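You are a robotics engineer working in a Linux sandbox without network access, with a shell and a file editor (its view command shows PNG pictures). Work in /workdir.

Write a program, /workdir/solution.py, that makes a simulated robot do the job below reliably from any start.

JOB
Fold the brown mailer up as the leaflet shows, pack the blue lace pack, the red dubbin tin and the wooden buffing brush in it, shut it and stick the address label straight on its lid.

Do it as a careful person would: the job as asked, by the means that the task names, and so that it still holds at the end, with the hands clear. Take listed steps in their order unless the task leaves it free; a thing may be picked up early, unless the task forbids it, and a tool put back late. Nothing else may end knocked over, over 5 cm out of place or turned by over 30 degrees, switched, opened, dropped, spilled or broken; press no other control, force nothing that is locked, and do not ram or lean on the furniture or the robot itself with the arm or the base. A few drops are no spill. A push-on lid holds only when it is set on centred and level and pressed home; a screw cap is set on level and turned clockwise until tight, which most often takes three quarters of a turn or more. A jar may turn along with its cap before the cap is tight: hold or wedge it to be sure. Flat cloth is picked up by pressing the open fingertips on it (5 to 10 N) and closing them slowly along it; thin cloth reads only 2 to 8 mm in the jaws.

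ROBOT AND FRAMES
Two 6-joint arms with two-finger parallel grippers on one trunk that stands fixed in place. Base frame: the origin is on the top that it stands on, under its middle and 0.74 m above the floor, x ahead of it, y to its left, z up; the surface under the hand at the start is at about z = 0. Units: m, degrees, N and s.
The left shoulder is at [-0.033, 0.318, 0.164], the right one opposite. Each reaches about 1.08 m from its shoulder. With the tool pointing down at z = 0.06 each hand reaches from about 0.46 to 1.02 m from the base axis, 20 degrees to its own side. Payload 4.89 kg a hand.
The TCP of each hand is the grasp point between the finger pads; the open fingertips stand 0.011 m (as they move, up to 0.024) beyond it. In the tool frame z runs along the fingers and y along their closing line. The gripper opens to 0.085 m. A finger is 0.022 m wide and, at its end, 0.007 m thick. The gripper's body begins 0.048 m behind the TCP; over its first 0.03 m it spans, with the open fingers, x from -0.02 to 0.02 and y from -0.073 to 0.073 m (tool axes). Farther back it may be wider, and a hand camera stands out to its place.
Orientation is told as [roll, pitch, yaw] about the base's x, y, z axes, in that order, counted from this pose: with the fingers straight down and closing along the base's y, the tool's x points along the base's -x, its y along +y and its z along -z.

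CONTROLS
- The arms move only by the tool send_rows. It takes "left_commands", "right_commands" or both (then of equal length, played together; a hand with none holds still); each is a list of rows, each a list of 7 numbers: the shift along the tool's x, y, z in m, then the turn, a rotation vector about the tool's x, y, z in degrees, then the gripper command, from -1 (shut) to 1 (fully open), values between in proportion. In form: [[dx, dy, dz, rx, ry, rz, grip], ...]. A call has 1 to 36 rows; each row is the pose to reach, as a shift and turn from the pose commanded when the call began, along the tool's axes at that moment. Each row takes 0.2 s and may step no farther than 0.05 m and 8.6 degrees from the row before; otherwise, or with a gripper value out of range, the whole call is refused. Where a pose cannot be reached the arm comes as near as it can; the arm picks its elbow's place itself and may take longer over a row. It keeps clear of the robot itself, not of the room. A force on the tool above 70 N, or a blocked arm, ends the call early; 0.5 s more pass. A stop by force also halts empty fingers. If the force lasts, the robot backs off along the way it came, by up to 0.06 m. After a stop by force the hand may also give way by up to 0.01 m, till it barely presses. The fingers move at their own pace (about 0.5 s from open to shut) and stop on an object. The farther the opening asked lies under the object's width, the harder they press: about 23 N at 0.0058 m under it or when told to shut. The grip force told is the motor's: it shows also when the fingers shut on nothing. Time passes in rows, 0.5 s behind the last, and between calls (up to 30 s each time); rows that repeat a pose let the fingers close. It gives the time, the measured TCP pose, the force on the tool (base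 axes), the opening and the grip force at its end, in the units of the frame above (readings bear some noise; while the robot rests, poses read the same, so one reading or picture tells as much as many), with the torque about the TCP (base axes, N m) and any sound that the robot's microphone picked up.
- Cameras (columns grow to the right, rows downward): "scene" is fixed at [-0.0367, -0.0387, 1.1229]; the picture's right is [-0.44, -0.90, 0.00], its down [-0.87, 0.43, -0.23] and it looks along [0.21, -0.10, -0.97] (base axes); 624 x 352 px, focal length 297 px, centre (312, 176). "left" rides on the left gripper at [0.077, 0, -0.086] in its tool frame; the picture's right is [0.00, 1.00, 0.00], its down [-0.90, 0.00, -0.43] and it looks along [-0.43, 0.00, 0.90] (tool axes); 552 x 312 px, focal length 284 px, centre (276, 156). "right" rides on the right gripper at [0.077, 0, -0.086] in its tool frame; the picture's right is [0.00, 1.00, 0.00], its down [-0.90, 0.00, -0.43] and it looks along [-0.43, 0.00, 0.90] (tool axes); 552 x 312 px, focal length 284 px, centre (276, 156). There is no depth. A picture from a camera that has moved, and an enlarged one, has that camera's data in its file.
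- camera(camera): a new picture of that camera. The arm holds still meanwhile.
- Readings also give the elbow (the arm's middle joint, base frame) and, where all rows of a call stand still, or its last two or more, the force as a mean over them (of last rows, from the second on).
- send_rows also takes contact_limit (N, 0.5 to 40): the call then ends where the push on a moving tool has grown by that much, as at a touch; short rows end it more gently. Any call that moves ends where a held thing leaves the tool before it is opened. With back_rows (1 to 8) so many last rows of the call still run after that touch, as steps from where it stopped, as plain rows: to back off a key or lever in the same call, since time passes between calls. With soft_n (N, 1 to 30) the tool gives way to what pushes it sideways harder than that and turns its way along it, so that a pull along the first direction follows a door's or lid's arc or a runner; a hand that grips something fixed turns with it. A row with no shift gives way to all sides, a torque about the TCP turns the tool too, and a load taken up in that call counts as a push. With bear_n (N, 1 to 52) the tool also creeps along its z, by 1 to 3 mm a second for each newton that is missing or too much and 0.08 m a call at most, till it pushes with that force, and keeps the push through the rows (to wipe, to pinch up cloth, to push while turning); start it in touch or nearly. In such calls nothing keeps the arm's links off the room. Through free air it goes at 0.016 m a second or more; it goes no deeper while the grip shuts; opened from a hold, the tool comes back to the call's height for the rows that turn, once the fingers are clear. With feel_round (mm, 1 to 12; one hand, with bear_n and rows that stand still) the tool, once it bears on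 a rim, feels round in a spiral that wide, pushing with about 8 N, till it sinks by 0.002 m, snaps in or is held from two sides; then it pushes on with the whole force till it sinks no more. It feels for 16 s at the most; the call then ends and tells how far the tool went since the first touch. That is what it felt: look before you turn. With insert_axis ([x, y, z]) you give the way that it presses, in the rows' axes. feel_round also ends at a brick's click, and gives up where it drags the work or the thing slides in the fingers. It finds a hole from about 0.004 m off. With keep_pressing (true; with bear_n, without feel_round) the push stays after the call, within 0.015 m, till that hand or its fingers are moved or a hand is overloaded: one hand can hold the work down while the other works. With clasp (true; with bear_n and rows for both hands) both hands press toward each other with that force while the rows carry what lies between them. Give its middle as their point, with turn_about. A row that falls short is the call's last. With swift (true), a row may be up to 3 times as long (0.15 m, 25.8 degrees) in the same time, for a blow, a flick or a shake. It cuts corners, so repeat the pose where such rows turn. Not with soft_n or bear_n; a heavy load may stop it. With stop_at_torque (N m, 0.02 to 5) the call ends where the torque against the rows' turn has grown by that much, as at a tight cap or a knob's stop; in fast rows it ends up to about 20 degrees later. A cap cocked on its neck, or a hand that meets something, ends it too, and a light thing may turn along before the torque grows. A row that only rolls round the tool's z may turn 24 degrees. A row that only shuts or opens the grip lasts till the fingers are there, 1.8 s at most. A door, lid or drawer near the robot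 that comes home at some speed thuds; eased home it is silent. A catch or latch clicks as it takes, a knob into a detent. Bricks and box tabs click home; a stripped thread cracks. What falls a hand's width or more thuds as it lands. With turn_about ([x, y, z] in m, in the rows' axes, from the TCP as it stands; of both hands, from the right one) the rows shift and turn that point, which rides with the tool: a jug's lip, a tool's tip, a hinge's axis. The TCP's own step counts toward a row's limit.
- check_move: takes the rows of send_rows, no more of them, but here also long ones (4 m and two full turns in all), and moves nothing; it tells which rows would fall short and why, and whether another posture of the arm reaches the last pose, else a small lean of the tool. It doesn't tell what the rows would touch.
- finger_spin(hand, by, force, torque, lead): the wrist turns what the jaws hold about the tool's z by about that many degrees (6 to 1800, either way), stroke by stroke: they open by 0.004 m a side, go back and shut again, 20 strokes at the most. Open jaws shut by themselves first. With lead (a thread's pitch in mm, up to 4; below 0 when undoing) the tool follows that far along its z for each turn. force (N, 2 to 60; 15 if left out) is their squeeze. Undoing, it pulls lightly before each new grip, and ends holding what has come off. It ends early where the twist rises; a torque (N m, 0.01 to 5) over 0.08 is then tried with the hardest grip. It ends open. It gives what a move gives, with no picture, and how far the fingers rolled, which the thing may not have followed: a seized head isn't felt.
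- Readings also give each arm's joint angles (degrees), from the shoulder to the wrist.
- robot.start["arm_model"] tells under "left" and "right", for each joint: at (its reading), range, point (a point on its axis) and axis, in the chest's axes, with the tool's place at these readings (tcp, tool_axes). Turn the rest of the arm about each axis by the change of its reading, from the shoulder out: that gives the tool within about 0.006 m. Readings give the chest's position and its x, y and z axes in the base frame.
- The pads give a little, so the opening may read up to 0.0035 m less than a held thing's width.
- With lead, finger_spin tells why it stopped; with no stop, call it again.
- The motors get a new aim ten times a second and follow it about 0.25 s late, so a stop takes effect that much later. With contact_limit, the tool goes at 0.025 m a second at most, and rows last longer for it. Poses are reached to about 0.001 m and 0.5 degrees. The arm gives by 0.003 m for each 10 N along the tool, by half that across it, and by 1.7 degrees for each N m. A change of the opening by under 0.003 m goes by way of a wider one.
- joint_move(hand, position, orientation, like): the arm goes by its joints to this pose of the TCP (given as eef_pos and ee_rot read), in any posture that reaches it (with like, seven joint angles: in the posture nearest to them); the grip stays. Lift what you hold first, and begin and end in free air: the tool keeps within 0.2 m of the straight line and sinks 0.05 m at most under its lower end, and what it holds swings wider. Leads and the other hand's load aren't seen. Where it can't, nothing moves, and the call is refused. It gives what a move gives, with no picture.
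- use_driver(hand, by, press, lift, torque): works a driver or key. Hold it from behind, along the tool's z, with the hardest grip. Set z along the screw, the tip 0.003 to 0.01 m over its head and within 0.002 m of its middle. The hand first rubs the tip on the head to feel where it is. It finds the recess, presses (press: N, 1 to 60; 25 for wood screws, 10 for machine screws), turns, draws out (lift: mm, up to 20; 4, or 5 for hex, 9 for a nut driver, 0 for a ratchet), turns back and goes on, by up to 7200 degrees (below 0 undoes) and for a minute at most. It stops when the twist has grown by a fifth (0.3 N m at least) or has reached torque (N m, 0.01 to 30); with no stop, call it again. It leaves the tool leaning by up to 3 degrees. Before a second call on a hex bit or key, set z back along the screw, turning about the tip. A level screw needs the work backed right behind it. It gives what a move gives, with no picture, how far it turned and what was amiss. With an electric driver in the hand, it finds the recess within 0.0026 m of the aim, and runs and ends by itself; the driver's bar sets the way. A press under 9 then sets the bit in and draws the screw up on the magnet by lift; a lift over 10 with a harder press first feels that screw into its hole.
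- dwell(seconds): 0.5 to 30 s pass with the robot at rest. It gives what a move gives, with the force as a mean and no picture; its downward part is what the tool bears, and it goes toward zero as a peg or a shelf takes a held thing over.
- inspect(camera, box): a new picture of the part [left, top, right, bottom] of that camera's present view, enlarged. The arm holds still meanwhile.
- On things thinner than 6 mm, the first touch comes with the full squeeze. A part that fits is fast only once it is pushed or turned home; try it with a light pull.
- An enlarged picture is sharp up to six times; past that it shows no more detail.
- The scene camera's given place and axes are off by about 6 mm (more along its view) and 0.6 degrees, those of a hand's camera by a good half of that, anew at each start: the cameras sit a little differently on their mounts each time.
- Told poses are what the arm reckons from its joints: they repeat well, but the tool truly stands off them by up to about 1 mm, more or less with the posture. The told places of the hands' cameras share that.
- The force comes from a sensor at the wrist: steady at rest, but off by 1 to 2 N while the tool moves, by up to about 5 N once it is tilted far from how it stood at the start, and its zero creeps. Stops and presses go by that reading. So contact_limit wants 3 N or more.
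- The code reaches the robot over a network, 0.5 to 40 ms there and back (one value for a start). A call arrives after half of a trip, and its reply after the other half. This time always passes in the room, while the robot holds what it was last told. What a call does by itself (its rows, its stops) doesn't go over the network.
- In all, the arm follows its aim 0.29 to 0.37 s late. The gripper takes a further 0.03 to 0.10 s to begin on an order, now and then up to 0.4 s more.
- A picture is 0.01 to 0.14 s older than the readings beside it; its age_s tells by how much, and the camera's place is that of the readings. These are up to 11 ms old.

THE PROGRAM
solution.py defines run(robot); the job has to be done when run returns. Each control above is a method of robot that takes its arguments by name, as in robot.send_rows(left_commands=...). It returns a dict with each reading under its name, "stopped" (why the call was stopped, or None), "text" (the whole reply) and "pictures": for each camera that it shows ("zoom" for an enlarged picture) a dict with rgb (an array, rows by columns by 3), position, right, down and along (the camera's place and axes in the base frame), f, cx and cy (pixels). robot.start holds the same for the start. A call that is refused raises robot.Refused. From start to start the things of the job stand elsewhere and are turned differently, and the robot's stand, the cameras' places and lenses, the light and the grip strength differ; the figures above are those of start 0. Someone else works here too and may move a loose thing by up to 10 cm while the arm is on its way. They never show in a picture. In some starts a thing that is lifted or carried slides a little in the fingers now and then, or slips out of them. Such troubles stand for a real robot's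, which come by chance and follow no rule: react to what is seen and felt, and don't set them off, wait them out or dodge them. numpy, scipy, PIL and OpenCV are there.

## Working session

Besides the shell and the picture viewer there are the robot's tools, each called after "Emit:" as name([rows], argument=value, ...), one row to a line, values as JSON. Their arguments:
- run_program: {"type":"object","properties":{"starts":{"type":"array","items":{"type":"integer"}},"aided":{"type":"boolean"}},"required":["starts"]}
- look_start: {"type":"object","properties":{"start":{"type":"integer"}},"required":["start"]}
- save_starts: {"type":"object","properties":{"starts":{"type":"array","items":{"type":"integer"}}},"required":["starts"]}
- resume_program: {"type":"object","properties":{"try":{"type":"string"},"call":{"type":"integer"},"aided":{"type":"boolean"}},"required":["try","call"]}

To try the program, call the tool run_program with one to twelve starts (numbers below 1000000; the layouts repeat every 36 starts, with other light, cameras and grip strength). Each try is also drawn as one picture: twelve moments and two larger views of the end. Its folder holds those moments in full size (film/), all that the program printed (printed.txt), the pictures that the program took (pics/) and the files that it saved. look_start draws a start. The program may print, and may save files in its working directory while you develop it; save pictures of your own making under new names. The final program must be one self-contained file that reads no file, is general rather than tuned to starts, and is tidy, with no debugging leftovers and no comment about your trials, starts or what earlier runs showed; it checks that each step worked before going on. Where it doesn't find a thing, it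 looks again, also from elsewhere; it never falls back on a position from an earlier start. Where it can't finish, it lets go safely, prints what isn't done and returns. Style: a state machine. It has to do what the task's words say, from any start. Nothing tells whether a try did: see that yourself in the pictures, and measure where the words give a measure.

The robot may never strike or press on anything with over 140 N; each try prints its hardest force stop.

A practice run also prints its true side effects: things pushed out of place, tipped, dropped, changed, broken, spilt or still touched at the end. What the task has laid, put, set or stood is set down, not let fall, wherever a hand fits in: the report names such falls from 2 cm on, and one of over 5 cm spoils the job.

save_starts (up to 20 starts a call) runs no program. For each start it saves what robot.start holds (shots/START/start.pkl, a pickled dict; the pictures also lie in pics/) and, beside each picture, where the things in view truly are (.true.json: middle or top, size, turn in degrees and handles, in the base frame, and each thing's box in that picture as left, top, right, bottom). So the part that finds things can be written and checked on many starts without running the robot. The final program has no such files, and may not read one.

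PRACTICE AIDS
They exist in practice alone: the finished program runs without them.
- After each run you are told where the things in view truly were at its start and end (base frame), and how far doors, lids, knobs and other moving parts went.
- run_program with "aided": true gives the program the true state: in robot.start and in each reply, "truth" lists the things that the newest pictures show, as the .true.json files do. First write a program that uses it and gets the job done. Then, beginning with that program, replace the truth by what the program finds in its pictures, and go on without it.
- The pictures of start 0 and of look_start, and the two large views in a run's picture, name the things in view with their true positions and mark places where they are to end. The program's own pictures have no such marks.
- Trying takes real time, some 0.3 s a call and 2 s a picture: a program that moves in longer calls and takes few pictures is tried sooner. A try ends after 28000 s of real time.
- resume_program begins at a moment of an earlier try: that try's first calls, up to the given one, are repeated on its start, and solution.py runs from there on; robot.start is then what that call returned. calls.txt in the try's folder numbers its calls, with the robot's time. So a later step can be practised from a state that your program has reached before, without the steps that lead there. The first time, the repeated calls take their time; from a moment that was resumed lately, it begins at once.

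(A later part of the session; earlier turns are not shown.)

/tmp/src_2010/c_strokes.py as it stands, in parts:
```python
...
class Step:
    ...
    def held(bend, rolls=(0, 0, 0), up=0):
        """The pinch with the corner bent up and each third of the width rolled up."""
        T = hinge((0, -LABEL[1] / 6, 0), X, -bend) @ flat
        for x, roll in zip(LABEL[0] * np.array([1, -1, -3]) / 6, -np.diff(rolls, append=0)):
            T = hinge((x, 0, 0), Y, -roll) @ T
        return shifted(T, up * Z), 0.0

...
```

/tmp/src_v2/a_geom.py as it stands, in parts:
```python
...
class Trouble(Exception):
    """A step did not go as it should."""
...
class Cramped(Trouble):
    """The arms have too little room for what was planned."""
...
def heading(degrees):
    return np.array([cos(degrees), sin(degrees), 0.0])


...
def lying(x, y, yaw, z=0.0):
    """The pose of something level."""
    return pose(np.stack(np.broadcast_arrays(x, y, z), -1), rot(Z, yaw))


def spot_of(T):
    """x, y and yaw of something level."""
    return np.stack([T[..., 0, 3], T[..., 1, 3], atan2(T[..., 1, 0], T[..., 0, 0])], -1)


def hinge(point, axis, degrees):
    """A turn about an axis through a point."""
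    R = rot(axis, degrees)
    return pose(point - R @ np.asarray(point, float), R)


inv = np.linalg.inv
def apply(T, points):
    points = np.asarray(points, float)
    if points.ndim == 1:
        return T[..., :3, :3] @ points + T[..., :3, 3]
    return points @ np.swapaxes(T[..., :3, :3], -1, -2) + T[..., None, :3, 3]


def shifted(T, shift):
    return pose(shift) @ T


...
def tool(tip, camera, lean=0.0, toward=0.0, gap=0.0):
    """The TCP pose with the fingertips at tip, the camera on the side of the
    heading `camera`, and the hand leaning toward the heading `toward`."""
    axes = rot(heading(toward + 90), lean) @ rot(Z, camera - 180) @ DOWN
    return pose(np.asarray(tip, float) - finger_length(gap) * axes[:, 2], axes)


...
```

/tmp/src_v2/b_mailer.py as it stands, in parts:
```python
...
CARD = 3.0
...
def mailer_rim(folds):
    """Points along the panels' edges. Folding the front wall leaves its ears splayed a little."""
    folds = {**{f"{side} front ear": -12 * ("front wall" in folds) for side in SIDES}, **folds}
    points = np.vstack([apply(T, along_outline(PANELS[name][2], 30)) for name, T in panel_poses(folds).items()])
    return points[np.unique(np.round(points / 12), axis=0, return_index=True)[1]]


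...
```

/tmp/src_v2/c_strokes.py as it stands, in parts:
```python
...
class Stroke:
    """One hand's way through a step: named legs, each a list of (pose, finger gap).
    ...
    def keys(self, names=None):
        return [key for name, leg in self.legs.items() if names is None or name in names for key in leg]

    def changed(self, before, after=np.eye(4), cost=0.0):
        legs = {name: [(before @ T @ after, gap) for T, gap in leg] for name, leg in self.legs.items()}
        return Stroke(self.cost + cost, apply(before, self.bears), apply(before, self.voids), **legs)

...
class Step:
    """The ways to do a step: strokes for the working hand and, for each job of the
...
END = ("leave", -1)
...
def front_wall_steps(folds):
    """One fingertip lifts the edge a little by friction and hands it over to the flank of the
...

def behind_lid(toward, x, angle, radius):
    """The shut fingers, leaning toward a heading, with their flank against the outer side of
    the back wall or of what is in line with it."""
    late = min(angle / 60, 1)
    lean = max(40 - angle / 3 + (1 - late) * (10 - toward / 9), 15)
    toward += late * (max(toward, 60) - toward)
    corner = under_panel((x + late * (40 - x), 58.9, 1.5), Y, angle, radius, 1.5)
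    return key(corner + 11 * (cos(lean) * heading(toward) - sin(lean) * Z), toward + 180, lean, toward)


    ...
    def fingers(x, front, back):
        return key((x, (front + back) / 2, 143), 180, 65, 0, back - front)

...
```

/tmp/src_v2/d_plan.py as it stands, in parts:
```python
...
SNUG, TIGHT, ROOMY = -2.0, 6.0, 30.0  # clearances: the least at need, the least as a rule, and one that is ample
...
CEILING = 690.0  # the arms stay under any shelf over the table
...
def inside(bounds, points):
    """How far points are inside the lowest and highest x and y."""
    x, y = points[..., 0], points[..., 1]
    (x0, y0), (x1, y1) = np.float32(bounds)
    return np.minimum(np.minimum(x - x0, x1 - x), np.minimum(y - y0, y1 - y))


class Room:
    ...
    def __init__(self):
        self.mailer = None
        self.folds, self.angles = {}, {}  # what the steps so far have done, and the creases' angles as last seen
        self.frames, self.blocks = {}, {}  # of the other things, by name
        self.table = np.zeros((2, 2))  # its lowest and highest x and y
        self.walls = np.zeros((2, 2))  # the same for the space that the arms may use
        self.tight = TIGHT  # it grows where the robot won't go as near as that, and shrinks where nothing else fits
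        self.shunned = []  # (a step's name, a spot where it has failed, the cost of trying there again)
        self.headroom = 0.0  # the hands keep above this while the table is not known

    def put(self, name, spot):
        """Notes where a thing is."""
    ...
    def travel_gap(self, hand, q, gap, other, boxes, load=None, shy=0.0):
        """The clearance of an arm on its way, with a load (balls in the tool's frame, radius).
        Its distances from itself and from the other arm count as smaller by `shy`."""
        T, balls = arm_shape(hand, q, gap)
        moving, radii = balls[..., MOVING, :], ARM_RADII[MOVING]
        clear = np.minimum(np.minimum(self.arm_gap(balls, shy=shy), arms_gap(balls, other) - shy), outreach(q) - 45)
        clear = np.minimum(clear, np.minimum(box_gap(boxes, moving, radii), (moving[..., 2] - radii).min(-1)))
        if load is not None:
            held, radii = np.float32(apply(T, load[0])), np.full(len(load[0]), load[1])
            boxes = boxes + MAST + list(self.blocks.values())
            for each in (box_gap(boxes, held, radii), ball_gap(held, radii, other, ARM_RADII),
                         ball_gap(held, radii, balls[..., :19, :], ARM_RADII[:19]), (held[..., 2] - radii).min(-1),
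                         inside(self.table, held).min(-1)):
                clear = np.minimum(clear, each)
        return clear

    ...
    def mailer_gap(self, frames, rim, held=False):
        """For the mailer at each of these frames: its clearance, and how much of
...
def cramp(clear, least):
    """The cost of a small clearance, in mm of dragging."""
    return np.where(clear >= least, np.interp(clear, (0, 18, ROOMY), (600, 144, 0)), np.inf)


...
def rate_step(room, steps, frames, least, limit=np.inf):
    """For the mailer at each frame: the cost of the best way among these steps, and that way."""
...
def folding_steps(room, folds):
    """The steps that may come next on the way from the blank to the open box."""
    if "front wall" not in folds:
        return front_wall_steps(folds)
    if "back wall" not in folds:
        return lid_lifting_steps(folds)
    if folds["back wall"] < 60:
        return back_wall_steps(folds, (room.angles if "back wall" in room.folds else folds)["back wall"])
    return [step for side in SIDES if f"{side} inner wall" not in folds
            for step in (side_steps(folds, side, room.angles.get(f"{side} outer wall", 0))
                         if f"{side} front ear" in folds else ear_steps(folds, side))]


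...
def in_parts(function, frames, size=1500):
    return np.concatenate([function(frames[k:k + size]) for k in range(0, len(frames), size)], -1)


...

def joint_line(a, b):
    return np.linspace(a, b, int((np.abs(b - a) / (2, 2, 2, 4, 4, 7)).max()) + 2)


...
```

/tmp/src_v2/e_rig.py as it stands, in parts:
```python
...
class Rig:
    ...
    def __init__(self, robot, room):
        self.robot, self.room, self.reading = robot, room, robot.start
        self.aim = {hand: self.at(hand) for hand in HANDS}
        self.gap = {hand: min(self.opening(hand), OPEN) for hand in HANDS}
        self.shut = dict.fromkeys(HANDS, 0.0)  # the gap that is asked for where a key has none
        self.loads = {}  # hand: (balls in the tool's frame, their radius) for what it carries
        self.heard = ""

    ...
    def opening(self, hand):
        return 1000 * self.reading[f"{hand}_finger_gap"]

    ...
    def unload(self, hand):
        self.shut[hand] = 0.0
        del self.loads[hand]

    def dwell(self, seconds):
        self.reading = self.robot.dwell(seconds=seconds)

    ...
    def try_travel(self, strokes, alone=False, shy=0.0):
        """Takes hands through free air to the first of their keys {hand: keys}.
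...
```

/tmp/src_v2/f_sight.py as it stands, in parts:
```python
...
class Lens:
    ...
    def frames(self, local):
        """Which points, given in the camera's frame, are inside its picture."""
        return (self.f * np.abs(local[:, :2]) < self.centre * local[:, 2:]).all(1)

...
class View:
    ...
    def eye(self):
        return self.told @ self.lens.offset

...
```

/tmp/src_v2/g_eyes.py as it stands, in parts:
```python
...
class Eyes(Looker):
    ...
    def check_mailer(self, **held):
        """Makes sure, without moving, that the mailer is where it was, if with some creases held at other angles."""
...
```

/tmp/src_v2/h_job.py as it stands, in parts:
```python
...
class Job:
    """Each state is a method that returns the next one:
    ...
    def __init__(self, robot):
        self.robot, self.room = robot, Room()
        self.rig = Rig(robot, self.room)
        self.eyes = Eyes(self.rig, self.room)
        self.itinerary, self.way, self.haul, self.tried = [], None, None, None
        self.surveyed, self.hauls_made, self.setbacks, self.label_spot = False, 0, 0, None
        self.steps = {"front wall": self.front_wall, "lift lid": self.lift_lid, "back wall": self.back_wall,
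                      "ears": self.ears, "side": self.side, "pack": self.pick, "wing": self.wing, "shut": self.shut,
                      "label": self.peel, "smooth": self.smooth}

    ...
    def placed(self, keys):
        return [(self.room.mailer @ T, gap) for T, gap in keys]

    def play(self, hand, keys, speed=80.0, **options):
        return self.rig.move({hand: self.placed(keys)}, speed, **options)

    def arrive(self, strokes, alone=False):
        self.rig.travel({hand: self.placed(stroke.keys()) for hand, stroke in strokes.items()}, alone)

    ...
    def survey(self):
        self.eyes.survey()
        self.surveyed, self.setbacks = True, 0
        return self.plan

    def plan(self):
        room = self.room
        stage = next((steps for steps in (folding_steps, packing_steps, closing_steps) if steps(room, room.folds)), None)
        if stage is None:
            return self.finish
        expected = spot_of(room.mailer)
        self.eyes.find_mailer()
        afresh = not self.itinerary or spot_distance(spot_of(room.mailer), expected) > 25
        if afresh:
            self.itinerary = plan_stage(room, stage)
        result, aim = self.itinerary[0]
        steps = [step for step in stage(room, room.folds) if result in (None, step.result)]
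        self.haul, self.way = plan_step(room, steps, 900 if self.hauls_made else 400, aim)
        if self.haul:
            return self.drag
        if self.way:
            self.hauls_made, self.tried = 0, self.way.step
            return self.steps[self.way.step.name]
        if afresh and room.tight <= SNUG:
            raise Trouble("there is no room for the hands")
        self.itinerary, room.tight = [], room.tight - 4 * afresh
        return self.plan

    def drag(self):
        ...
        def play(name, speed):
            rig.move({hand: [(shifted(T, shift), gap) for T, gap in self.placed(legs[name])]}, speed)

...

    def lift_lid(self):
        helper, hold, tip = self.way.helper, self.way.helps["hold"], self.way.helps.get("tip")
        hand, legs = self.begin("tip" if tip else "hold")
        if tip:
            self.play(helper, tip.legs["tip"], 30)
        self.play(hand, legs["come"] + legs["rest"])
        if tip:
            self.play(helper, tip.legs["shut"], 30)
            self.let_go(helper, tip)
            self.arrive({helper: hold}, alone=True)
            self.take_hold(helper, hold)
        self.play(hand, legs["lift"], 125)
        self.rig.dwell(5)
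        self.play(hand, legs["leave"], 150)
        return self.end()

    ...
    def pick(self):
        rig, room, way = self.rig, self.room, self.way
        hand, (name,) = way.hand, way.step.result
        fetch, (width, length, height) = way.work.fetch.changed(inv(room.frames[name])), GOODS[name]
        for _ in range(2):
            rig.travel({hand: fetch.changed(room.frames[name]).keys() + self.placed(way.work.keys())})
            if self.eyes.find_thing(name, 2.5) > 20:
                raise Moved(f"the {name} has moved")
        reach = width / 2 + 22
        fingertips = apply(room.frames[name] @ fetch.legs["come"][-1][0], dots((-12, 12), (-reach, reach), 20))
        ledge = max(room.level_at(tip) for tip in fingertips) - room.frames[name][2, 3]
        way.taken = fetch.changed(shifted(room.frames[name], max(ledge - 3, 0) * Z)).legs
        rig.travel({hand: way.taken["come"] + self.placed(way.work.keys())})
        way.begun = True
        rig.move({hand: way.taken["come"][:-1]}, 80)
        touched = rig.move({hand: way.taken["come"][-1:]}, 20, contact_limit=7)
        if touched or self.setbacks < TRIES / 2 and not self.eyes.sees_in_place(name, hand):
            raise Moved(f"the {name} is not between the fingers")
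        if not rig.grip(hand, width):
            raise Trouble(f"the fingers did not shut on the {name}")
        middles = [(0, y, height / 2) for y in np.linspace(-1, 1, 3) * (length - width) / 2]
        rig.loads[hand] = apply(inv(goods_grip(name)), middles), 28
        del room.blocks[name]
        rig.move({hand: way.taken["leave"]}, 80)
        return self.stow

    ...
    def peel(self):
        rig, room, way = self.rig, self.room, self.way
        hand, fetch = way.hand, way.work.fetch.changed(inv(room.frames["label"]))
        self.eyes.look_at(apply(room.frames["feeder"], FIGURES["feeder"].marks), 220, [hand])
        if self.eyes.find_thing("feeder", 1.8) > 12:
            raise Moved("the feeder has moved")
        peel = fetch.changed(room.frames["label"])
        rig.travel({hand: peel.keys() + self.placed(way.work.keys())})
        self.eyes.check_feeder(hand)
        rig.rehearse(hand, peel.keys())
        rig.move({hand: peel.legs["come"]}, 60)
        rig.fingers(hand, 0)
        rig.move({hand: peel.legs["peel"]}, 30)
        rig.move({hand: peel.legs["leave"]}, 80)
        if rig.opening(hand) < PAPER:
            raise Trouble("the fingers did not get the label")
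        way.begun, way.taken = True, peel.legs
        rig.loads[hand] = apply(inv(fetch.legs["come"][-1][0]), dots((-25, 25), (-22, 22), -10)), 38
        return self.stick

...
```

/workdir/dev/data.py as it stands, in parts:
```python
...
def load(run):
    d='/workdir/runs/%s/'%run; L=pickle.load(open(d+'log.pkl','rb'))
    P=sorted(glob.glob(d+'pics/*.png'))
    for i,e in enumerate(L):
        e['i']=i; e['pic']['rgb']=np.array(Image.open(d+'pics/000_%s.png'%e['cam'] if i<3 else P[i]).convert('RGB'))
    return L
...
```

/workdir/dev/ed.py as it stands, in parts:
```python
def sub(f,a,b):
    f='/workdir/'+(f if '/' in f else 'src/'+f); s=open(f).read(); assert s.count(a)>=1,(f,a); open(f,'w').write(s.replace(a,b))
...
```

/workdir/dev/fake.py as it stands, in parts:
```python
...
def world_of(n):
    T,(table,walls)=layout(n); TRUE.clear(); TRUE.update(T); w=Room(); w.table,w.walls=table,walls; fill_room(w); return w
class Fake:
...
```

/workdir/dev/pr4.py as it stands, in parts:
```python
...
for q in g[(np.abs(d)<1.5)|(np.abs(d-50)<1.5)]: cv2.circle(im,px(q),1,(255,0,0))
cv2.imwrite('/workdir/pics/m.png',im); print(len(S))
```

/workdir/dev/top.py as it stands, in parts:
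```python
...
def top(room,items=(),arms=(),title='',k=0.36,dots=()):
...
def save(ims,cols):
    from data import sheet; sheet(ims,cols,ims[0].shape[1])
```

```bash
cd /workdir/dev; ls -R ../runs/091_start26 | head -20; python - <<'E'
from fake import *
from PIL import Image
w=world_of(26); V=lambda v:','.join('%.0f'%x for x in v)
print(w.table,w.walls,V(spot_of(w.mailer)),{n:V(spot_of(f)) for n,f in w.frames.items()})
import top as T
src=open('top.py').read().replace('850-','600-').replace('1700*k','2000*k').replace('1200*k','1300*k'); exec(src)
a=top(w,[(spot_of(w.mailer),{},(160,90,0))],k=0.4); b=np.array(Image.open('/workdir/shots/26/pics/000_scene.png').convert('RGB'))
b=cv2.resize(b,(800,451)); Image.fromarray(np.vstack([a,b])).save('/workdir/pics/m.png')
E
sed -n 75,153p ../src/a_geom.py; sed -n 166,240p ../src/a_geom.py
```

```text
../runs/091_start26:
pics

../runs/091_start26/pics:
000_left.json
000_left.png
000_right.json
000_right.png
000_scene.json
000_scene.png
[[  -90. -1275.]
 [  720.   725.]] [[-1000. -1300.]
 [  745.   750.]] 53,-673,-96 {'leaflet': '472,-567,-98', 'board': '261,-954,107', 'feeder': '139,-175,-117', 'label': '139,-175,-117', 'lace pack': '348,-928,-167', 'dubbin tin': '260,-949,-171', 'buffing brush': '175,-979,-160'}
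    return np.eye(3) + sin(angle) * cross + (1 - cos(angle)) * (cross @ cross)


def pose(place=(0, 0, 0), axes=np.eye(3)):
    T = np.zeros(np.broadcast_shapes(np.shape(place)[:-1], np.shape(axes)[:-2]) + (4, 4))
    T[..., :3, :3], T[..., :3, 3], T[..., 3, 3] = axes, place, 1
    return T


def lying(x, y, yaw, z=0.0):
    """The pose of something level."""
    return pose(np.stack(np.broadcast_arrays(x, y, z), -1), rot(Z, yaw))


def spot_of(T):
    """x, y and yaw of something level."""
    return np.stack([T[..., 0, 3], T[..., 1, 3], atan2(T[..., 1, 0], T[..., 0, 0])], -1)


def hinge(point, axis, degrees):
    """A turn about an axis through a point."""
    R = rot(axis, degrees)
    return pose(point - R @ np.asarray(point, float), R)


inv = np.linalg.inv


def apply(T, points):
    points = np.asarray(points, float)
    if points.ndim == 1:
        return T[..., :3, :3] @ points + T[..., :3, 3]
    return points @ np.swapaxes(T[..., :3, :3], -1, -2) + T[..., None, :3, 3]


def shifted(T, shift):
    return pose(shift) @ T


def turn_between(A, B):
    return Rotation.from_matrix(A[:3, :3].T @ B[:3, :3]).as_rotvec(degrees=True)


def blend(A, B, share):
    turn = Rotation.from_rotvec(share * turn_between(A, B), degrees=True).as_matrix()
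    return pose(A[:3, 3] + share * (B[:3, 3] - A[:3, 3]), A[:3, :3] @ turn)


# --------------------------------------------------------------------------
# The arms
# --------------------------------------------------------------------------

HANDS = ("left", "right")
OTHER = {"left": "right", "right": "left"}
OPEN = 85.0
SHOULDER = np.array([60.0, -420.0, 164.0])  # the left arm mirrors the right one
UPPER_ARM, FOREARM, WRIST_ASIDE, WRIST, HAND = 425.0, 392.0, 134.0, 100.0, 242.0
JOINT_RANGE = np.array([[-165, 165], [-60, 108], [18, 160], [-60, 200], [18, 162], [-171, 171]], float)

# The arm as a chain of balls (radius, place), from its foot to its fingertips.
ARM = ([(66, dict(shoulder=1, up=d)) for d in (-120, -50, 15)]
       + [(60, dict(shoulder=1, aside=d)) for d in (80, 155)]
       + [(52, dict(shoulder=1, aside=138, upper=d)) for d in (75, 145, 215, 285, 355)]
       + [(57, dict(elbow=1, aside=d)) for d in (140, 80, 15)]
       + [(42, dict(elbow=1, fore=d)) for d in (60, 115, 170, 225, 280, 335)]
       + [(r, dict(wrist=1, aside=d)) for r, d in ((56, -147), (52, -100), (45, -50))]
       + [(42, dict(wrist=1, ahead=d)) for d in (-8, 45)]
       + [(r, dict(tcp=1, x=x, z=z)) for r, x, z in
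          ((42, 0, -262), (42, 0, -235), (41, 0, -205), (40, 0, -175), (40, 0, -140), (39, 0, -105), (34, 0, -72),
           (20, 81, -94), (13, 55, -110), (24, -42, -93))]
       + [ball for s in (1, -1) for ball in
          ((21, dict(tcp=1, y=43 * s, pad=0.24 * s, z=-66)), (22, dict(tcp=1, y=30 * s, pad=0.56 * s, z=-35)),
           (16, dict(tcp=1, y=8 * s, pad=s, tip=1, z=-32)), (12, dict(tcp=1, y=3 * s, pad=s, tip=1, z=-11)))])
ARM_RADII = np.float32([radius for radius, _ in ARM])
WARY_RADII = ARM_RADII + np.repeat(np.float32([36, 10, 22, 36, 24, 8, 0, 3, 0]), (1, 2, 7, 1, 2, 7, 2, 4, 16))
TRUNK, FOREARM_BALLS = slice(0, 10), slice(13, 20)
MOVING, LINKS, WRIST_ON, GRIPPER = slice(3, None), slice(3, 28), slice(19, None), slice(28, None)


def joints(hand, T, slack=0.0):
    """Joint angles for TCP poses; NaN where they are out of range by more than the slack."""
    if hand == "left":
        T = FLIP_Y @ T @ FLIP_Y
    wrist = T[..., :3, 3] - HAND * T[..., :3, 2] - SHOULDER
    with np.errstate(invalid="ignore"):
        out = np.sqrt(wrist[..., 0] ** 2 + wrist[..., 1] ** 2 - WRIST_ASIDE ** 2)
        q1 = wrap(atan2(wrist[..., 1], wrist[..., 0]) - atan2(WRIST_ASIDE, out))
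        axes = rot(Z, -q1) @ T[..., :3, :3]
        q5 = np.degrees(np.arccos(-axes[..., 1, 2]))
        pitch = atan2(-axes[..., 0, 2], -axes[..., 2, 2])
        r, h = out - WRIST * cos(pitch), wrist[..., 2] + WRIST * sin(pitch)
        q3 = np.degrees(np.arccos((r * r + h * h - UPPER_ARM ** 2 - FOREARM ** 2) / (2 * UPPER_ARM * FOREARM)))
        q2 = atan2(r, h) - atan2(FOREARM * sin(q3), UPPER_ARM + FOREARM * cos(q3))
        roll = np.swapaxes(rot(Y, pitch) @ rot(X, q5 - 90) @ DOWN, -1, -2) @ axes
        q = np.stack([q1, q2, q3, wrap(q2 + q3 - pitch - 100) + 100, q5, atan2(roll[..., 1, 0], roll[..., 0, 0])], -1)
        within = ((q > JOINT_RANGE[:, 0] - slack) & (q < JOINT_RANGE[:, 1] + slack)).all(-1) & (out > 70 - 5 * slack)
    return np.where(within[..., None], q, np.nan)


def outreach(q):
    """How far the wrist is out from the shoulder's axis. Over that axis the robot loses track of the posture."""
    return UPPER_ARM * sin(q[..., 1]) + FOREARM * sin(q[..., 1] + q[..., 2]) + WRIST * cos(q[..., 1] + q[..., 2] - q[..., 3])


def arm_shape(hand, q, gap):
    """The TCP poses and the middles of the arm's balls at these joint angles."""
    swing = rot(Z, q[..., 0])
    aside = swing @ Y
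    upper, fore = swing @ rot(Y, q[..., 1]) @ Z, swing @ rot(Y, q[..., 1] + q[..., 2]) @ Z
    pitched = swing @ rot(Y, q[..., 1] + q[..., 2] - q[..., 3])
    ahead = pitched @ X
    axes = pitched @ rot(X, q[..., 4] - 90) @ DOWN @ rot(Z, q[..., 5])
    elbow = SHOULDER + UPPER_ARM * upper + 7 * aside
    wrist = elbow + FOREARM * fore + 127 * aside
    tcp = wrist + WRIST * ahead + HAND * axes[..., 2]
    half, tip = np.asarray(gap)[..., None] / 2, finger_length(gap)[..., None]
    x, y, z = np.moveaxis(axes, -1, 0)
    parts = dict(shoulder=SHOULDER, elbow=elbow, wrist=wrist, tcp=tcp, up=Z, aside=aside, upper=upper, fore=fore,
                 ahead=ahead, x=x, y=y, z=z, pad=half * y, tip=tip * z)
    weights = np.float32([[place.get(name, 0) for name in parts] for _, place in ARM])
    T, balls = pose(tcp, axes), weights @ np.stack(np.broadcast_arrays(*parts.values()), -2, dtype=np.float32)
    if hand == "left":
        T, balls = FLIP_Y @ T @ FLIP_Y, balls * np.float32([1, -1, 1])
    return T, balls


def ball_gap(a, a_radii, b, b_radii):
    """The least distance between two sets of balls."""
    gaps = a @ np.swapaxes(-2 * b, -1, -2)
    gaps += np.einsum("...i,...i", a, a)[..., :, None] + 1
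    gaps += np.einsum("...i,...i", b, b)[..., None, :]
    np.sqrt(gaps, out=gaps)
    gaps -= np.float32(a_radii[:, None] + b_radii)
    return gaps.min((-1, -2))


def arms_gap(a, b):
    """How far two arms are from where the robot would stop them; it keeps more berth than they need."""
    return ball_gap(a, WARY_RADII, b, WARY_RADII)


def own_gap(balls):
    """How far an arm is from where the robot would stop it short of itself."""
    return np.minimum(*(ball_gap(balls[..., a, :], WARY_RADII[a], balls[..., b, :], WARY_RADII[b])
                        for a, b in ((TRUNK, WRIST_ON), (FOREARM_BALLS, GRIPPER))))


def key_balls(hand, keys):
    return arm_shape(hand, joints(hand, np.array([T for T, _ in keys]), 8), np.array([gap for _, gap in keys]))[1]


RESTS = np.array([(swing, *bend, 90, 0) for swing in range(-140, 101, 20) for bend in ((-21, 106, 85), (-5, 94, 89))], float)
FAR_OFF = np.full((len(ARM), 3), 3000, np.float32)
FEET = {"left": SHOULDER[:2] * (1, -1), "right": SHOULDER[:2]}
```

View /workdir/pics/m.png

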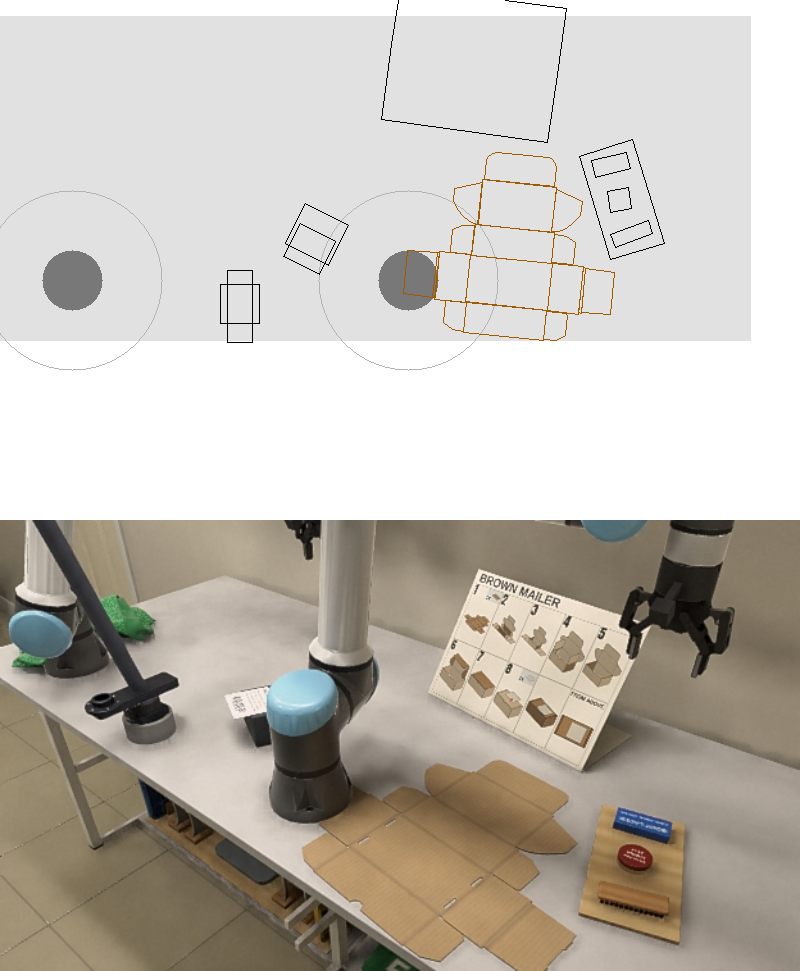

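```bash
cd /workdir/dev; python - <<'E'
from ed import *
sub('c_strokes.py','''def behind_lid(''','''def front_bent(grip, bend, up=0.0, gap=0.0):
    """The key for a grip on the flat front wall, with the wall bent up and its crease raised."""
    return shifted(hinge((0, -58.9, 1.5), X, -bend) @ grip, up * Z), gap


def taking_steps(folds):
    """One hand pinches the front wall where that overhangs the table, and lifts the blank.
    No part of it may then lie under the robot's feet."""
    work = []
    for toward, camera in itertools.product((240, 270, 300), (90, -90)):
        grip, out = tool((0, -100, 1.5), toward + camera, 90, toward), 60 * heading(toward)
        pinch = front_bent(grip, 20)[0]
        work.append(Stroke(
            voids=(0, -100, 0),
            come=[(shifted(pinch, shift), 44.0) for shift in (out + 80 * Z, out - 10 * Z, -10 * Z)] + [(pinch, 10.0)],
            leave=[front_bent(grip, *CARRIED)]))
    lifted = {name: 12 for name in ("left outer wall", "right outer wall", "back wall")}
    return [Step("carry", folds, work, {("come", 0): lifted, END: {"front wall": 80}})]


def laying_step(hand, carrying):
    """The hand that carries the blank at the key `carrying` lets it down, far edge first, and folds the front wall."""
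    grip = inv(front_bent(np.eye(4), *CARRIED)[0]) @ carrying[0]
    stroke = Stroke(
        bears=[(0, -60, 0), (0, 250, 0)],
        come=[front_bent(grip, 0, 140)],
        fold=[front_bent(grip, bend, max(110 - 3.4 * bend, 4)) for bend in (10, 20, 32, 50, 70, 90, 110, 125, 138)],
        ease=[front_bent(grip, bend, 2) for bend in (120, 100, 82)],
        leave=[front_bent(grip, 82, 65, 50.0)])
    stroke.hands = (hand,)
    return Step("lay", {}, [stroke], {("fold", -1): {"front wall": 138}, END: {"front wall": 80}})


def behind_lid(''')
sub('c_strokes.py','''def front_bent(''','''CARRIED = 5, 50  # the front wall's bend and the blank's height once it is taken up


def front_bent(''')
sub('d_plan.py','''        self.headroom = 0.0  # the hands keep above this while the table is not known
''','''        self.headroom = 0.0  # the hands keep above this while the table is not known
        self.stranded = False  # whether the blank cannot be slid to where both hands reach it
''')
sub('d_plan.py','with a load (balls in the tool\'s frame, radius).','with a load (balls in the tool\'s frame, radii, bounds for them).')
sub('d_plan.py','''                         inside(self.table, held).min(-1)):''','''                         CEILING - (held[..., 2] + radii).max(-1), inside(load[2], held).min(-1)):''')
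sub('d_plan.py','''        return front_wall_steps(folds)
''','''        return taking_steps(folds) if room.stranded else front_wall_steps(folds)
''')
sub('d_plan.py','''def joint_line(''','''def laying_places(room, step):
    """A few frames between the arms at which the carried blank can be laid down, the best first."""
    spots = np.array(list(itertools.product(np.arange(160, room.table[1, 0], 40), range(-400, 401, 40), range(0, 360, 15))))
    costs = rate_step(room, [step], lying(*spots.T), 15)[0] + np.abs(spots[:, 1]) / 4
    gap, buried = in_parts(lambda frames: np.array(room.mailer_gap(frames, mailer_rim({}) + 20 * Z)), lying(*spots.T))
    costs += cramp(gap - 35, 0)
    return [lying(*spots[k]) for k in np.argsort(costs)[:20:4] if np.isfinite(costs[k])]


def joint_line(''')
sub('d_plan.py','''    gap, buried = in_parts(lambda frames: np.array(room.mailer_gap(frames, mailer_rim({}) + 20 * Z)), lying(*spots.T))
    costs += cramp(gap - 35, 0)
''','''    costs += cramp(room.mailer_gap(lying(*spots.T), mailer_rim({}) + 20 * Z)[0] - 35, 0)
''')
sub('e_rig.py','(balls in the tool\'s frame, their radius) for','(balls in the tool\'s frame, their radii, the x and y to keep them within) for')
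sub('h_job.py','''middles), 28
''','''middles), 28, room.table
''')
sub('h_job.py','''(-22, 22), -10)), 38
''','''(-22, 22), -10)), 38, room.table
''')
sub('h_job.py','''        if afresh and room.tight <= SNUG:
            raise Trouble("there is no room for the hands")
        self.itinerary, room.tight = [], room.tight - 4 * afresh
        return self.plan
''','''        if not afresh or room.tight > SNUG:
            room.tight -= 4 * afresh
        elif room.folds or room.stranded:
            raise Trouble("there is no room for the hands")
        else:
            room.stranded, room.tight = True, TIGHT
        self.itinerary = []
        return self.plan
''')
sub('h_job.py','''{"front wall": self.front_wall, "lift lid": self.lift_lid, "back wall": self.back_wall,
                      "ears": self.ears, "side": self.side, "pack": self.pick, "wing": self.wing, "shut": self.shut,
                      "label": self.peel, "smooth": self.smooth}''','''{"front wall": self.front_wall, "carry": self.take_up, "lift lid": self.lift_lid,
                      "back wall": self.back_wall, "ears": self.ears, "side": self.side, "pack": self.pick,
                      "wing": self.wing, "shut": self.shut, "label": self.peel, "smooth": self.smooth}''')
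sub('h_job.py','''    def lift_lid(self):''','''    def take_up(self):
        """Takes up a stranded blank. The farther from the fingers, the more it may droop."""
        rig, way, rim = self.rig, self.way, mailer_rim({})
        hand, legs = way.hand, way.legs
        self.arrive({hand: way.work})
        self.eyes.check_mailer()
        self.play(hand, legs["come"], 50)
        rig.fingers(hand, 0)
        if rig.opening(hand) < CARD / 2:
            raise Trouble("the fingers did not get the front wall")
        way.taken = {name: self.placed(leg) for name, leg in legs.items()}
        balls = apply(inv(legs["leave"][0][0]), rim + CARRIED[1] * Z)
        rig.loads[hand] = balls, 20 + 0.09 * rim[:, 1], self.room.walls + [[50], [-50]]
        self.play(hand, legs["leave"], 40)
        return self.lay_down

    def lay_down(self):
        rig, room, hand = self.rig, self.room, self.way.hand
        step = laying_step(hand, self.way.legs["leave"][0])
        (stroke,), frames = step.work, laying_places(room, step)
        frame = next((frame for frame in frames if rig.try_travel({hand: stroke.changed(frame).keys()})), None)
        if frame is None:
            raise Cramped("the arm finds no clear way for the blank")
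        rig.unload(hand)
        room.mailer, self.way.begun = frame, True
        self.play(hand, stroke.legs["fold"], 50)
        rig.dwell(8)
        self.play(hand, stroke.legs["ease"], 60)
        rig.fingers(hand, stroke.legs["leave"][0][1])
        self.play(hand, stroke.legs["leave"])
        return self.verify

    def lift_lid(self):''')
E
./build.sh; cat > c26.py <<'E'
from fake import *
V=lambda v:','.join('%.0f'%x for x in v)
R=Fake(26); j=Job(R); j.eyes.survey(); room=j.room; room.stranded=True; state=j.plan; t=time.time()
fr=lib.find_route
def spy(g,a,b,berth):
    t=time.time(); r=fr(g,a,b,berth)
    if j.rig.loads and abs(a-b).max()>100: print('  route',V(a),'->',V(b),g(np.array([a,b])),berth,None if r is None else len(r),'%.1fs'%(time.time()-t),flush=True)
    return r
lib.find_route=spy
lib.plan_stage=lambda *a:[(None,None)]
while state!=j.verify:
    print(state.__name__,V(spot_of(room.mailer)),room.tight,'%.0fs'%(time.time()-t),flush=True)
    if state==j.lay_down: pickle.dump((room,j.rig.aim,j.rig.gap,j.rig.loads,j.way),open('/tmp/c26.pkl','wb'))
    state=state()
print(V(spot_of(room.mailer)))
E
OMP_NUM_THREADS=1 timeout 45 python c26.py
```

```text
plan 53,-673,-96 6.0 0s
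drag 53,-673,-96 6.0 5s
plan -7,-667,-96 6.0 5s
drag -7,-667,-96 6.0 9s
plan -8,-641,-76 6.0 9s
drag -8,-641,-76 6.0 13s
plan -57,-700,-80 6.0 13s
take_up -57,-700,-80 6.0 13s
lay_down -57,-700,-80 6.0 14s
Traceback (most recent call last):
  File "/workdir/dev/c26.py", line 14, in <module>
    state=state()
  File "/workdir/dev/lib.py", line 2658, in lay_down
    raise Cramped("the arm finds no clear way for the blank")
lib.Cramped: the arm finds no clear way for the blank
```

```bash
cd /workdir; ls -la . dev src 2>/dev/null | head -100; diff -r /tmp/src_v2 src | head -400
```

```text
.:
total 204
drwxr-xr-x   8 agent agent   4096 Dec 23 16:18 .
drwxr-xr-x  22 root  root    4096 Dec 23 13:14 ..
drwxr-xr-x   4 agent agent   4096 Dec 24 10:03 dev
drwxr-xr-x   2 agent agent   4096 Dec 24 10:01 pics
drwxr-xr-x 221 agent agent  12288 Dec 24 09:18 runs
drwxr-xr-x  82 agent agent   4096 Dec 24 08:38 shots
-rw-r--r--   1 agent agent 148883 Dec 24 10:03 solution.py
drwxr-xr-x   2 agent agent   4096 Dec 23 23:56 src
drwxr-xr-x   3 agent agent   4096 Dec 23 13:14 start0

dev:
total 14856
drwxr-xr-x 4 agent agent    4096 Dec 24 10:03 .
drwxr-xr-x 8 agent agent    4096 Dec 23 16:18 ..
drwxr-xr-x 2 agent agent    4096 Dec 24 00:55 __pycache__
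-rw-r--r-- 1 agent agent    3774 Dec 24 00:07 aid.py
-rwxr-xr-x 1 agent agent     259 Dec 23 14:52 build.sh
-rw-r--r-- 1 agent agent     751 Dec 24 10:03 c26.py
-rw-r--r-- 1 agent agent    1376 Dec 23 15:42 cal.py
-rw-r--r-- 1 agent agent    1780 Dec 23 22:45 cal2.py
-rw-r--r-- 1 agent agent     912 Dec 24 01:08 calls.py
-rw-r--r-- 1 agent agent     688 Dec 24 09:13 chk.py
-rw-r--r-- 1 agent agent    3603 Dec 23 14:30 col.py
-rw-r--r-- 1 agent agent     954 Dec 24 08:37 cs.py
-rw-r--r-- 1 agent agent     335 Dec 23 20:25 d1.py
-rw-r--r-- 1 agent agent     927 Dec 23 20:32 d2.py
-rw-r--r-- 1 agent agent     783 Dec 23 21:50 d3.py
-rw-r--r-- 1 agent agent     620 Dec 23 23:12 d4.py
-rw-r--r-- 1 agent agent    1203 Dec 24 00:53 data.py
-rw-r--r-- 1 agent agent    2299 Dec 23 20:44 diag.py
-rw-r--r-- 1 agent agent    1079 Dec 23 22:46 drags.py
-rw-r--r-- 1 agent agent     467 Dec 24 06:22 drift.py
-rw-r--r-- 1 agent agent     331 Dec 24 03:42 ed.py
-rw-r--r-- 1 agent agent    3784 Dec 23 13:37 exp.py
-rw-r--r-- 1 agent agent     582 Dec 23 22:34 fail.py
-rw-r--r-- 1 agent agent    5504 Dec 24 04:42 fake.py
-rw-r--r-- 1 agent agent     584 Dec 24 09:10 fd.py
-rw-r--r-- 1 agent agent     922 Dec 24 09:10 fd2.py
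-rw-r--r-- 1 agent agent    1636 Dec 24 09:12 fd3.py
-rw-r--r-- 1 agent agent    1482 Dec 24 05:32 folded.py
-rw-r--r-- 1 agent agent     780 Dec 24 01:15 fwmap.py
-rw-r--r-- 1 agent agent    1528 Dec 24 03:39 fws.py
-rw-r--r-- 1 agent agent    1147 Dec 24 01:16 fwv.py
-rw-r--r-- 1 agent agent    1583 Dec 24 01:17 fwv2.py
-rw-r--r-- 1 agent agent    1078 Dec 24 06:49 inplace.py
-rw-r--r-- 1 agent agent    2543 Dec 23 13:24 kin.py
-rw-r--r-- 1 agent agent     726 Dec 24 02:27 lab.py
-rw-r--r-- 1 agent agent    2229 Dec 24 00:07 layouts.py
-rw-r--r-- 1 agent agent  152657 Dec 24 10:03 lib.py
-rw-r--r-- 1 agent agent    1078 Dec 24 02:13 lifts.py
-rw-r--r-- 1 agent agent    1532 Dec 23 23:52 maps.py
-rwxr-xr-x 1 agent agent      67 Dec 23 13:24 mk.sh
-rw-r--r-- 1 agent agent     383 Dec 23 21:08 mk_layouts.py
-rw-r--r-- 1 agent agent     445 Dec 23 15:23 mont.py
-rw-r--r-- 1 agent agent     831 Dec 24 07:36 near.py
-rw-r--r-- 1 agent agent    1385 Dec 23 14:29 ortho.py
-rw-r--r-- 1 agent agent     853 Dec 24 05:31 packs.py
-rw-r--r-- 1 agent agent     946 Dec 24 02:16 peels.py
-rw-r--r-- 1 agent agent    1322 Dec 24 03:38 picks.py
-rw-r--r-- 1 agent agent    1225 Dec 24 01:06 pr.py
-rw-r--r-- 1 agent agent    1023 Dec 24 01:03 pr2.py
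-rw-r--r-- 1 agent agent    2827 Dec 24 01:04 pr3.py
-rw-r--r-- 1 agent agent    1431 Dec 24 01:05 pr4.py
-rw-r--r-- 1 agent agent 8478663 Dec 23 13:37 probe.pkl
-rw-r--r-- 1 agent agent     685 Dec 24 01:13 probe.py
-rw-r--r-- 1 agent agent 6064520 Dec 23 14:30 probe2.pkl
-rw-r--r-- 1 agent agent    1110 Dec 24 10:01 proof.py
-rw-r--r-- 1 agent agent     765 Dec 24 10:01 proof2.py
-rw-r--r-- 1 agent agent    4094 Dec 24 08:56 replay.py
-rw-r--r-- 1 agent agent    1272 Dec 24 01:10 rolls.py
drwxr-xr-x 2 agent agent    4096 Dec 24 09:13 rp
-rw-r--r-- 1 agent agent    1059 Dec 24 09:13 sh2.py
-rw-r--r-- 1 agent agent    1255 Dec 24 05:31 shuts.py
-rw-r--r-- 1 agent agent  144677 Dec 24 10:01 sol_v2.py
-rw-r--r-- 1 agent agent     710 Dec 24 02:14 st.py
-rw-r--r-- 1 agent agent     967 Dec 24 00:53 stops.py
-rw-r--r-- 1 agent agent    1068 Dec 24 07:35 stops2.py
-rw-r--r-- 1 agent agent     340 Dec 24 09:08 surv.py
-rw-r--r-- 1 agent agent    1637 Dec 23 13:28 t1.py
-rw-r--r-- 1 agent agent    5026 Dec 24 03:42 t_drop.py
-rw-r--r-- 1 agent agent      42 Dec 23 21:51 t_full.py
-rw-r--r-- 1 agent agent     937 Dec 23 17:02 t_head.py
-rw-r--r-- 1 agent agent     746 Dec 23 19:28 t_label.py
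-rw-r--r-- 1 agent agent   19942 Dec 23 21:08 t_layouts.py
-rw-r--r-- 1 agent agent    1386 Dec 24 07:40 t_part.py
-rw-r--r-- 1 agent agent    3604 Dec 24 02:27 t_peel.py
-rw-r--r-- 1 agent agent    2946 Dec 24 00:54 t_probe.py
-rw-r--r-- 1 agent agent    1811 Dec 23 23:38 t_push.py
-rw-r--r-- 1 agent agent    5817 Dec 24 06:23 t_rec.py
-rw-r--r-- 1 agent agent     249 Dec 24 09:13 t_shut.py
-rw-r--r-- 1 agent agent     477 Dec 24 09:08 t_side.py
-rw-r--r-- 1 agent agent    1211 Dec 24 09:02 tabs.py
-rw-r--r-- 1 agent agent    1053 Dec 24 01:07 top.py
-rw-r--r-- 1 agent agent     169 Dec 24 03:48 tumbles.py
-rw-r--r-- 1 agent agent     644 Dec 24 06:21 unders.py
-rw-r--r-- 1 agent agent    1551 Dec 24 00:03 vm.py
-rw-r--r-- 1 agent agent    2297 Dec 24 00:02 vt.py
diff -r /tmp/src_v2/c_strokes.py src/c_strokes.py
183a184,219
> CARRIED = 5, 50  # the front wall's bend and the blank's height once it is taken up
> 
> 
> def front_bent(grip, bend, up=0.0, gap=0.0):
>     """The key for a grip on the flat front wall, with the wall bent up and its crease raised."""
>     return shifted(hinge((0, -58.9, 1.5), X, -bend) @ grip, up * Z), gap
> 
> 
> def taking_steps(folds):
>     """One hand pinches the front wall where that overhangs the table, and lifts the blank.
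>     No part of it may then lie under the robot's feet."""
>     work = []
>     for toward, camera in itertools.product((240, 270, 300), (90, -90)):
>         grip, out = tool((0, -100, 1.5), toward + camera, 90, toward), 60 * heading(toward)
>         pinch = front_bent(grip, 20)[0]
>         work.append(Stroke(
>             voids=(0, -100, 0),
>             come=[(shifted(pinch, shift), 44.0) for shift in (out + 80 * Z, out - 10 * Z, -10 * Z)] + [(pinch, 10.0)],
>             leave=[front_bent(grip, *CARRIED)]))
>     lifted = {name: 12 for name in ("left outer wall", "right outer wall", "back wall")}
>     return [Step("carry", folds, work, {("come", 0): lifted, END: {"front wall": 80}})]
> 
> 
> def laying_step(hand, carrying):
>     """The hand that carries the blank at the key `carrying` lets it down, far edge first, and folds the front wall."""
>     grip = inv(front_bent(np.eye(4), *CARRIED)[0]) @ carrying[0]
>     stroke = Stroke(
>         bears=[(0, -60, 0), (0, 250, 0)],
>         come=[front_bent(grip, 0, 140)],
>         fold=[front_bent(grip, bend, max(110 - 3.4 * bend, 4)) for bend in (10, 20, 32, 50, 70, 90, 110, 125, 138)],
>         ease=[front_bent(grip, bend, 2) for bend in (120, 100, 82)],
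>         leave=[front_bent(grip, 82, 65, 50.0)])
>     stroke.hands = (hand,)
>     return Step("lay", {}, [stroke], {("fold", -1): {"front wall": 138}, END: {"front wall": 80}})
> 
> 
diff -r /tmp/src_v2/d_plan.py src/d_plan.py
42a43
>         self.stranded = False  # whether the blank cannot be slid to where both hands reach it
81c82
<         """The clearance of an arm on its way, with a load (balls in the tool's frame, radius).
---
>         """The clearance of an arm on its way, with a load (balls in the tool's frame, radii, bounds for them).
92c93
<                          inside(self.table, held).min(-1)):
---
>                          CEILING - (held[..., 2] + radii).max(-1), inside(load[2], held).min(-1)):
253c254
<         return front_wall_steps(folds)
---
>         return taking_steps(folds) if room.stranded else front_wall_steps(folds)
507a509,516
> 
> 
> def laying_places(room, step):
>     """A few frames between the arms at which the carried blank can be laid down, the best first."""
>     spots = np.array(list(itertools.product(np.arange(160, room.table[1, 0], 40), range(-400, 401, 40), range(0, 360, 15))))
>     costs = rate_step(room, [step], lying(*spots.T), 15)[0] + np.abs(spots[:, 1]) / 4
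>     costs += cramp(room.mailer_gap(lying(*spots.T), mailer_rim({}) + 20 * Z)[0] - 35, 0)
>     return [lying(*spots[k]) for k in np.argsort(costs)[:20:4] if np.isfinite(costs[k])]
diff -r /tmp/src_v2/e_rig.py src/e_rig.py
28c28
<         self.loads = {}  # hand: (balls in the tool's frame, their radius) for what it carries
---
>         self.loads = {}  # hand: (balls in the tool's frame, their radii, the x and y to keep them within) for what it carries
diff -r /tmp/src_v2/h_job.py src/h_job.py
28,30c28,30
<         self.steps = {"front wall": self.front_wall, "lift lid": self.lift_lid, "back wall": self.back_wall,
<                       "ears": self.ears, "side": self.side, "pack": self.pick, "wing": self.wing, "shut": self.shut,
<                       "label": self.peel, "smooth": self.smooth}
---
>         self.steps = {"front wall": self.front_wall, "carry": self.take_up, "lift lid": self.lift_lid,
>                       "back wall": self.back_wall, "ears": self.ears, "side": self.side, "pack": self.pick,
>                       "wing": self.wing, "shut": self.shut, "label": self.peel, "smooth": self.smooth}
129c129,131
<         if afresh and room.tight <= SNUG:
---
>         if not afresh or room.tight > SNUG:
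>             room.tight -= 4 * afresh
>         elif room.folds or room.stranded:
131c133,135
<         self.itinerary, room.tight = [], room.tight - 4 * afresh
---
>         else:
>             room.stranded, room.tight = True, TIGHT
>         self.itinerary = []
184a189,220
>     def take_up(self):
>         """Takes up a stranded blank. The farther from the fingers, the more it may droop."""
>         rig, way, rim = self.rig, self.way, mailer_rim({})
>         hand, legs = way.hand, way.legs
>         self.arrive({hand: way.work})
>         self.eyes.check_mailer()
>         self.play(hand, legs["come"], 50)
>         rig.fingers(hand, 0)
>         if rig.opening(hand) < CARD / 2:
>             raise Trouble("the fingers did not get the front wall")
>         way.taken = {name: self.placed(leg) for name, leg in legs.items()}
>         balls = apply(inv(legs["leave"][0][0]), rim + CARRIED[1] * Z)
>         rig.loads[hand] = balls, 20 + 0.09 * rim[:, 1], self.room.walls + [[50], [-50]]
>         self.play(hand, legs["leave"], 40)
>         return self.lay_down
> 
>     def lay_down(self):
>         rig, room, hand = self.rig, self.room, self.way.hand
>         step = laying_step(hand, self.way.legs["leave"][0])
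>         (stroke,), frames = step.work, laying_places(room, step)
>         frame = next((frame for frame in frames if rig.try_travel({hand: stroke.changed(frame).keys()})), None)
>         if frame is None:
>             raise Cramped("the arm finds no clear way for the blank")
>         rig.unload(hand)
>         room.mailer, self.way.begun = frame, True
>         self.play(hand, stroke.legs["fold"], 50)
>         rig.dwell(8)
>         self.play(hand, stroke.legs["ease"], 60)
>         rig.fingers(hand, stroke.legs["leave"][0][1])
>         self.play(hand, stroke.legs["leave"])
>         return self.verify
> 
260c296
<         rig.loads[hand] = apply(inv(goods_grip(name)), middles), 28
---
>         rig.loads[hand] = apply(inv(goods_grip(name)), middles), 28, room.table
321c357
<         rig.loads[hand] = apply(inv(fetch.legs["come"][-1][0]), dots((-25, 25), (-22, 22), -10)), 38
---
>         rig.loads[hand] = apply(inv(fetch.legs["come"][-1][0]), dots((-25, 25), (-22, 22), -10)), 38, room.table
```

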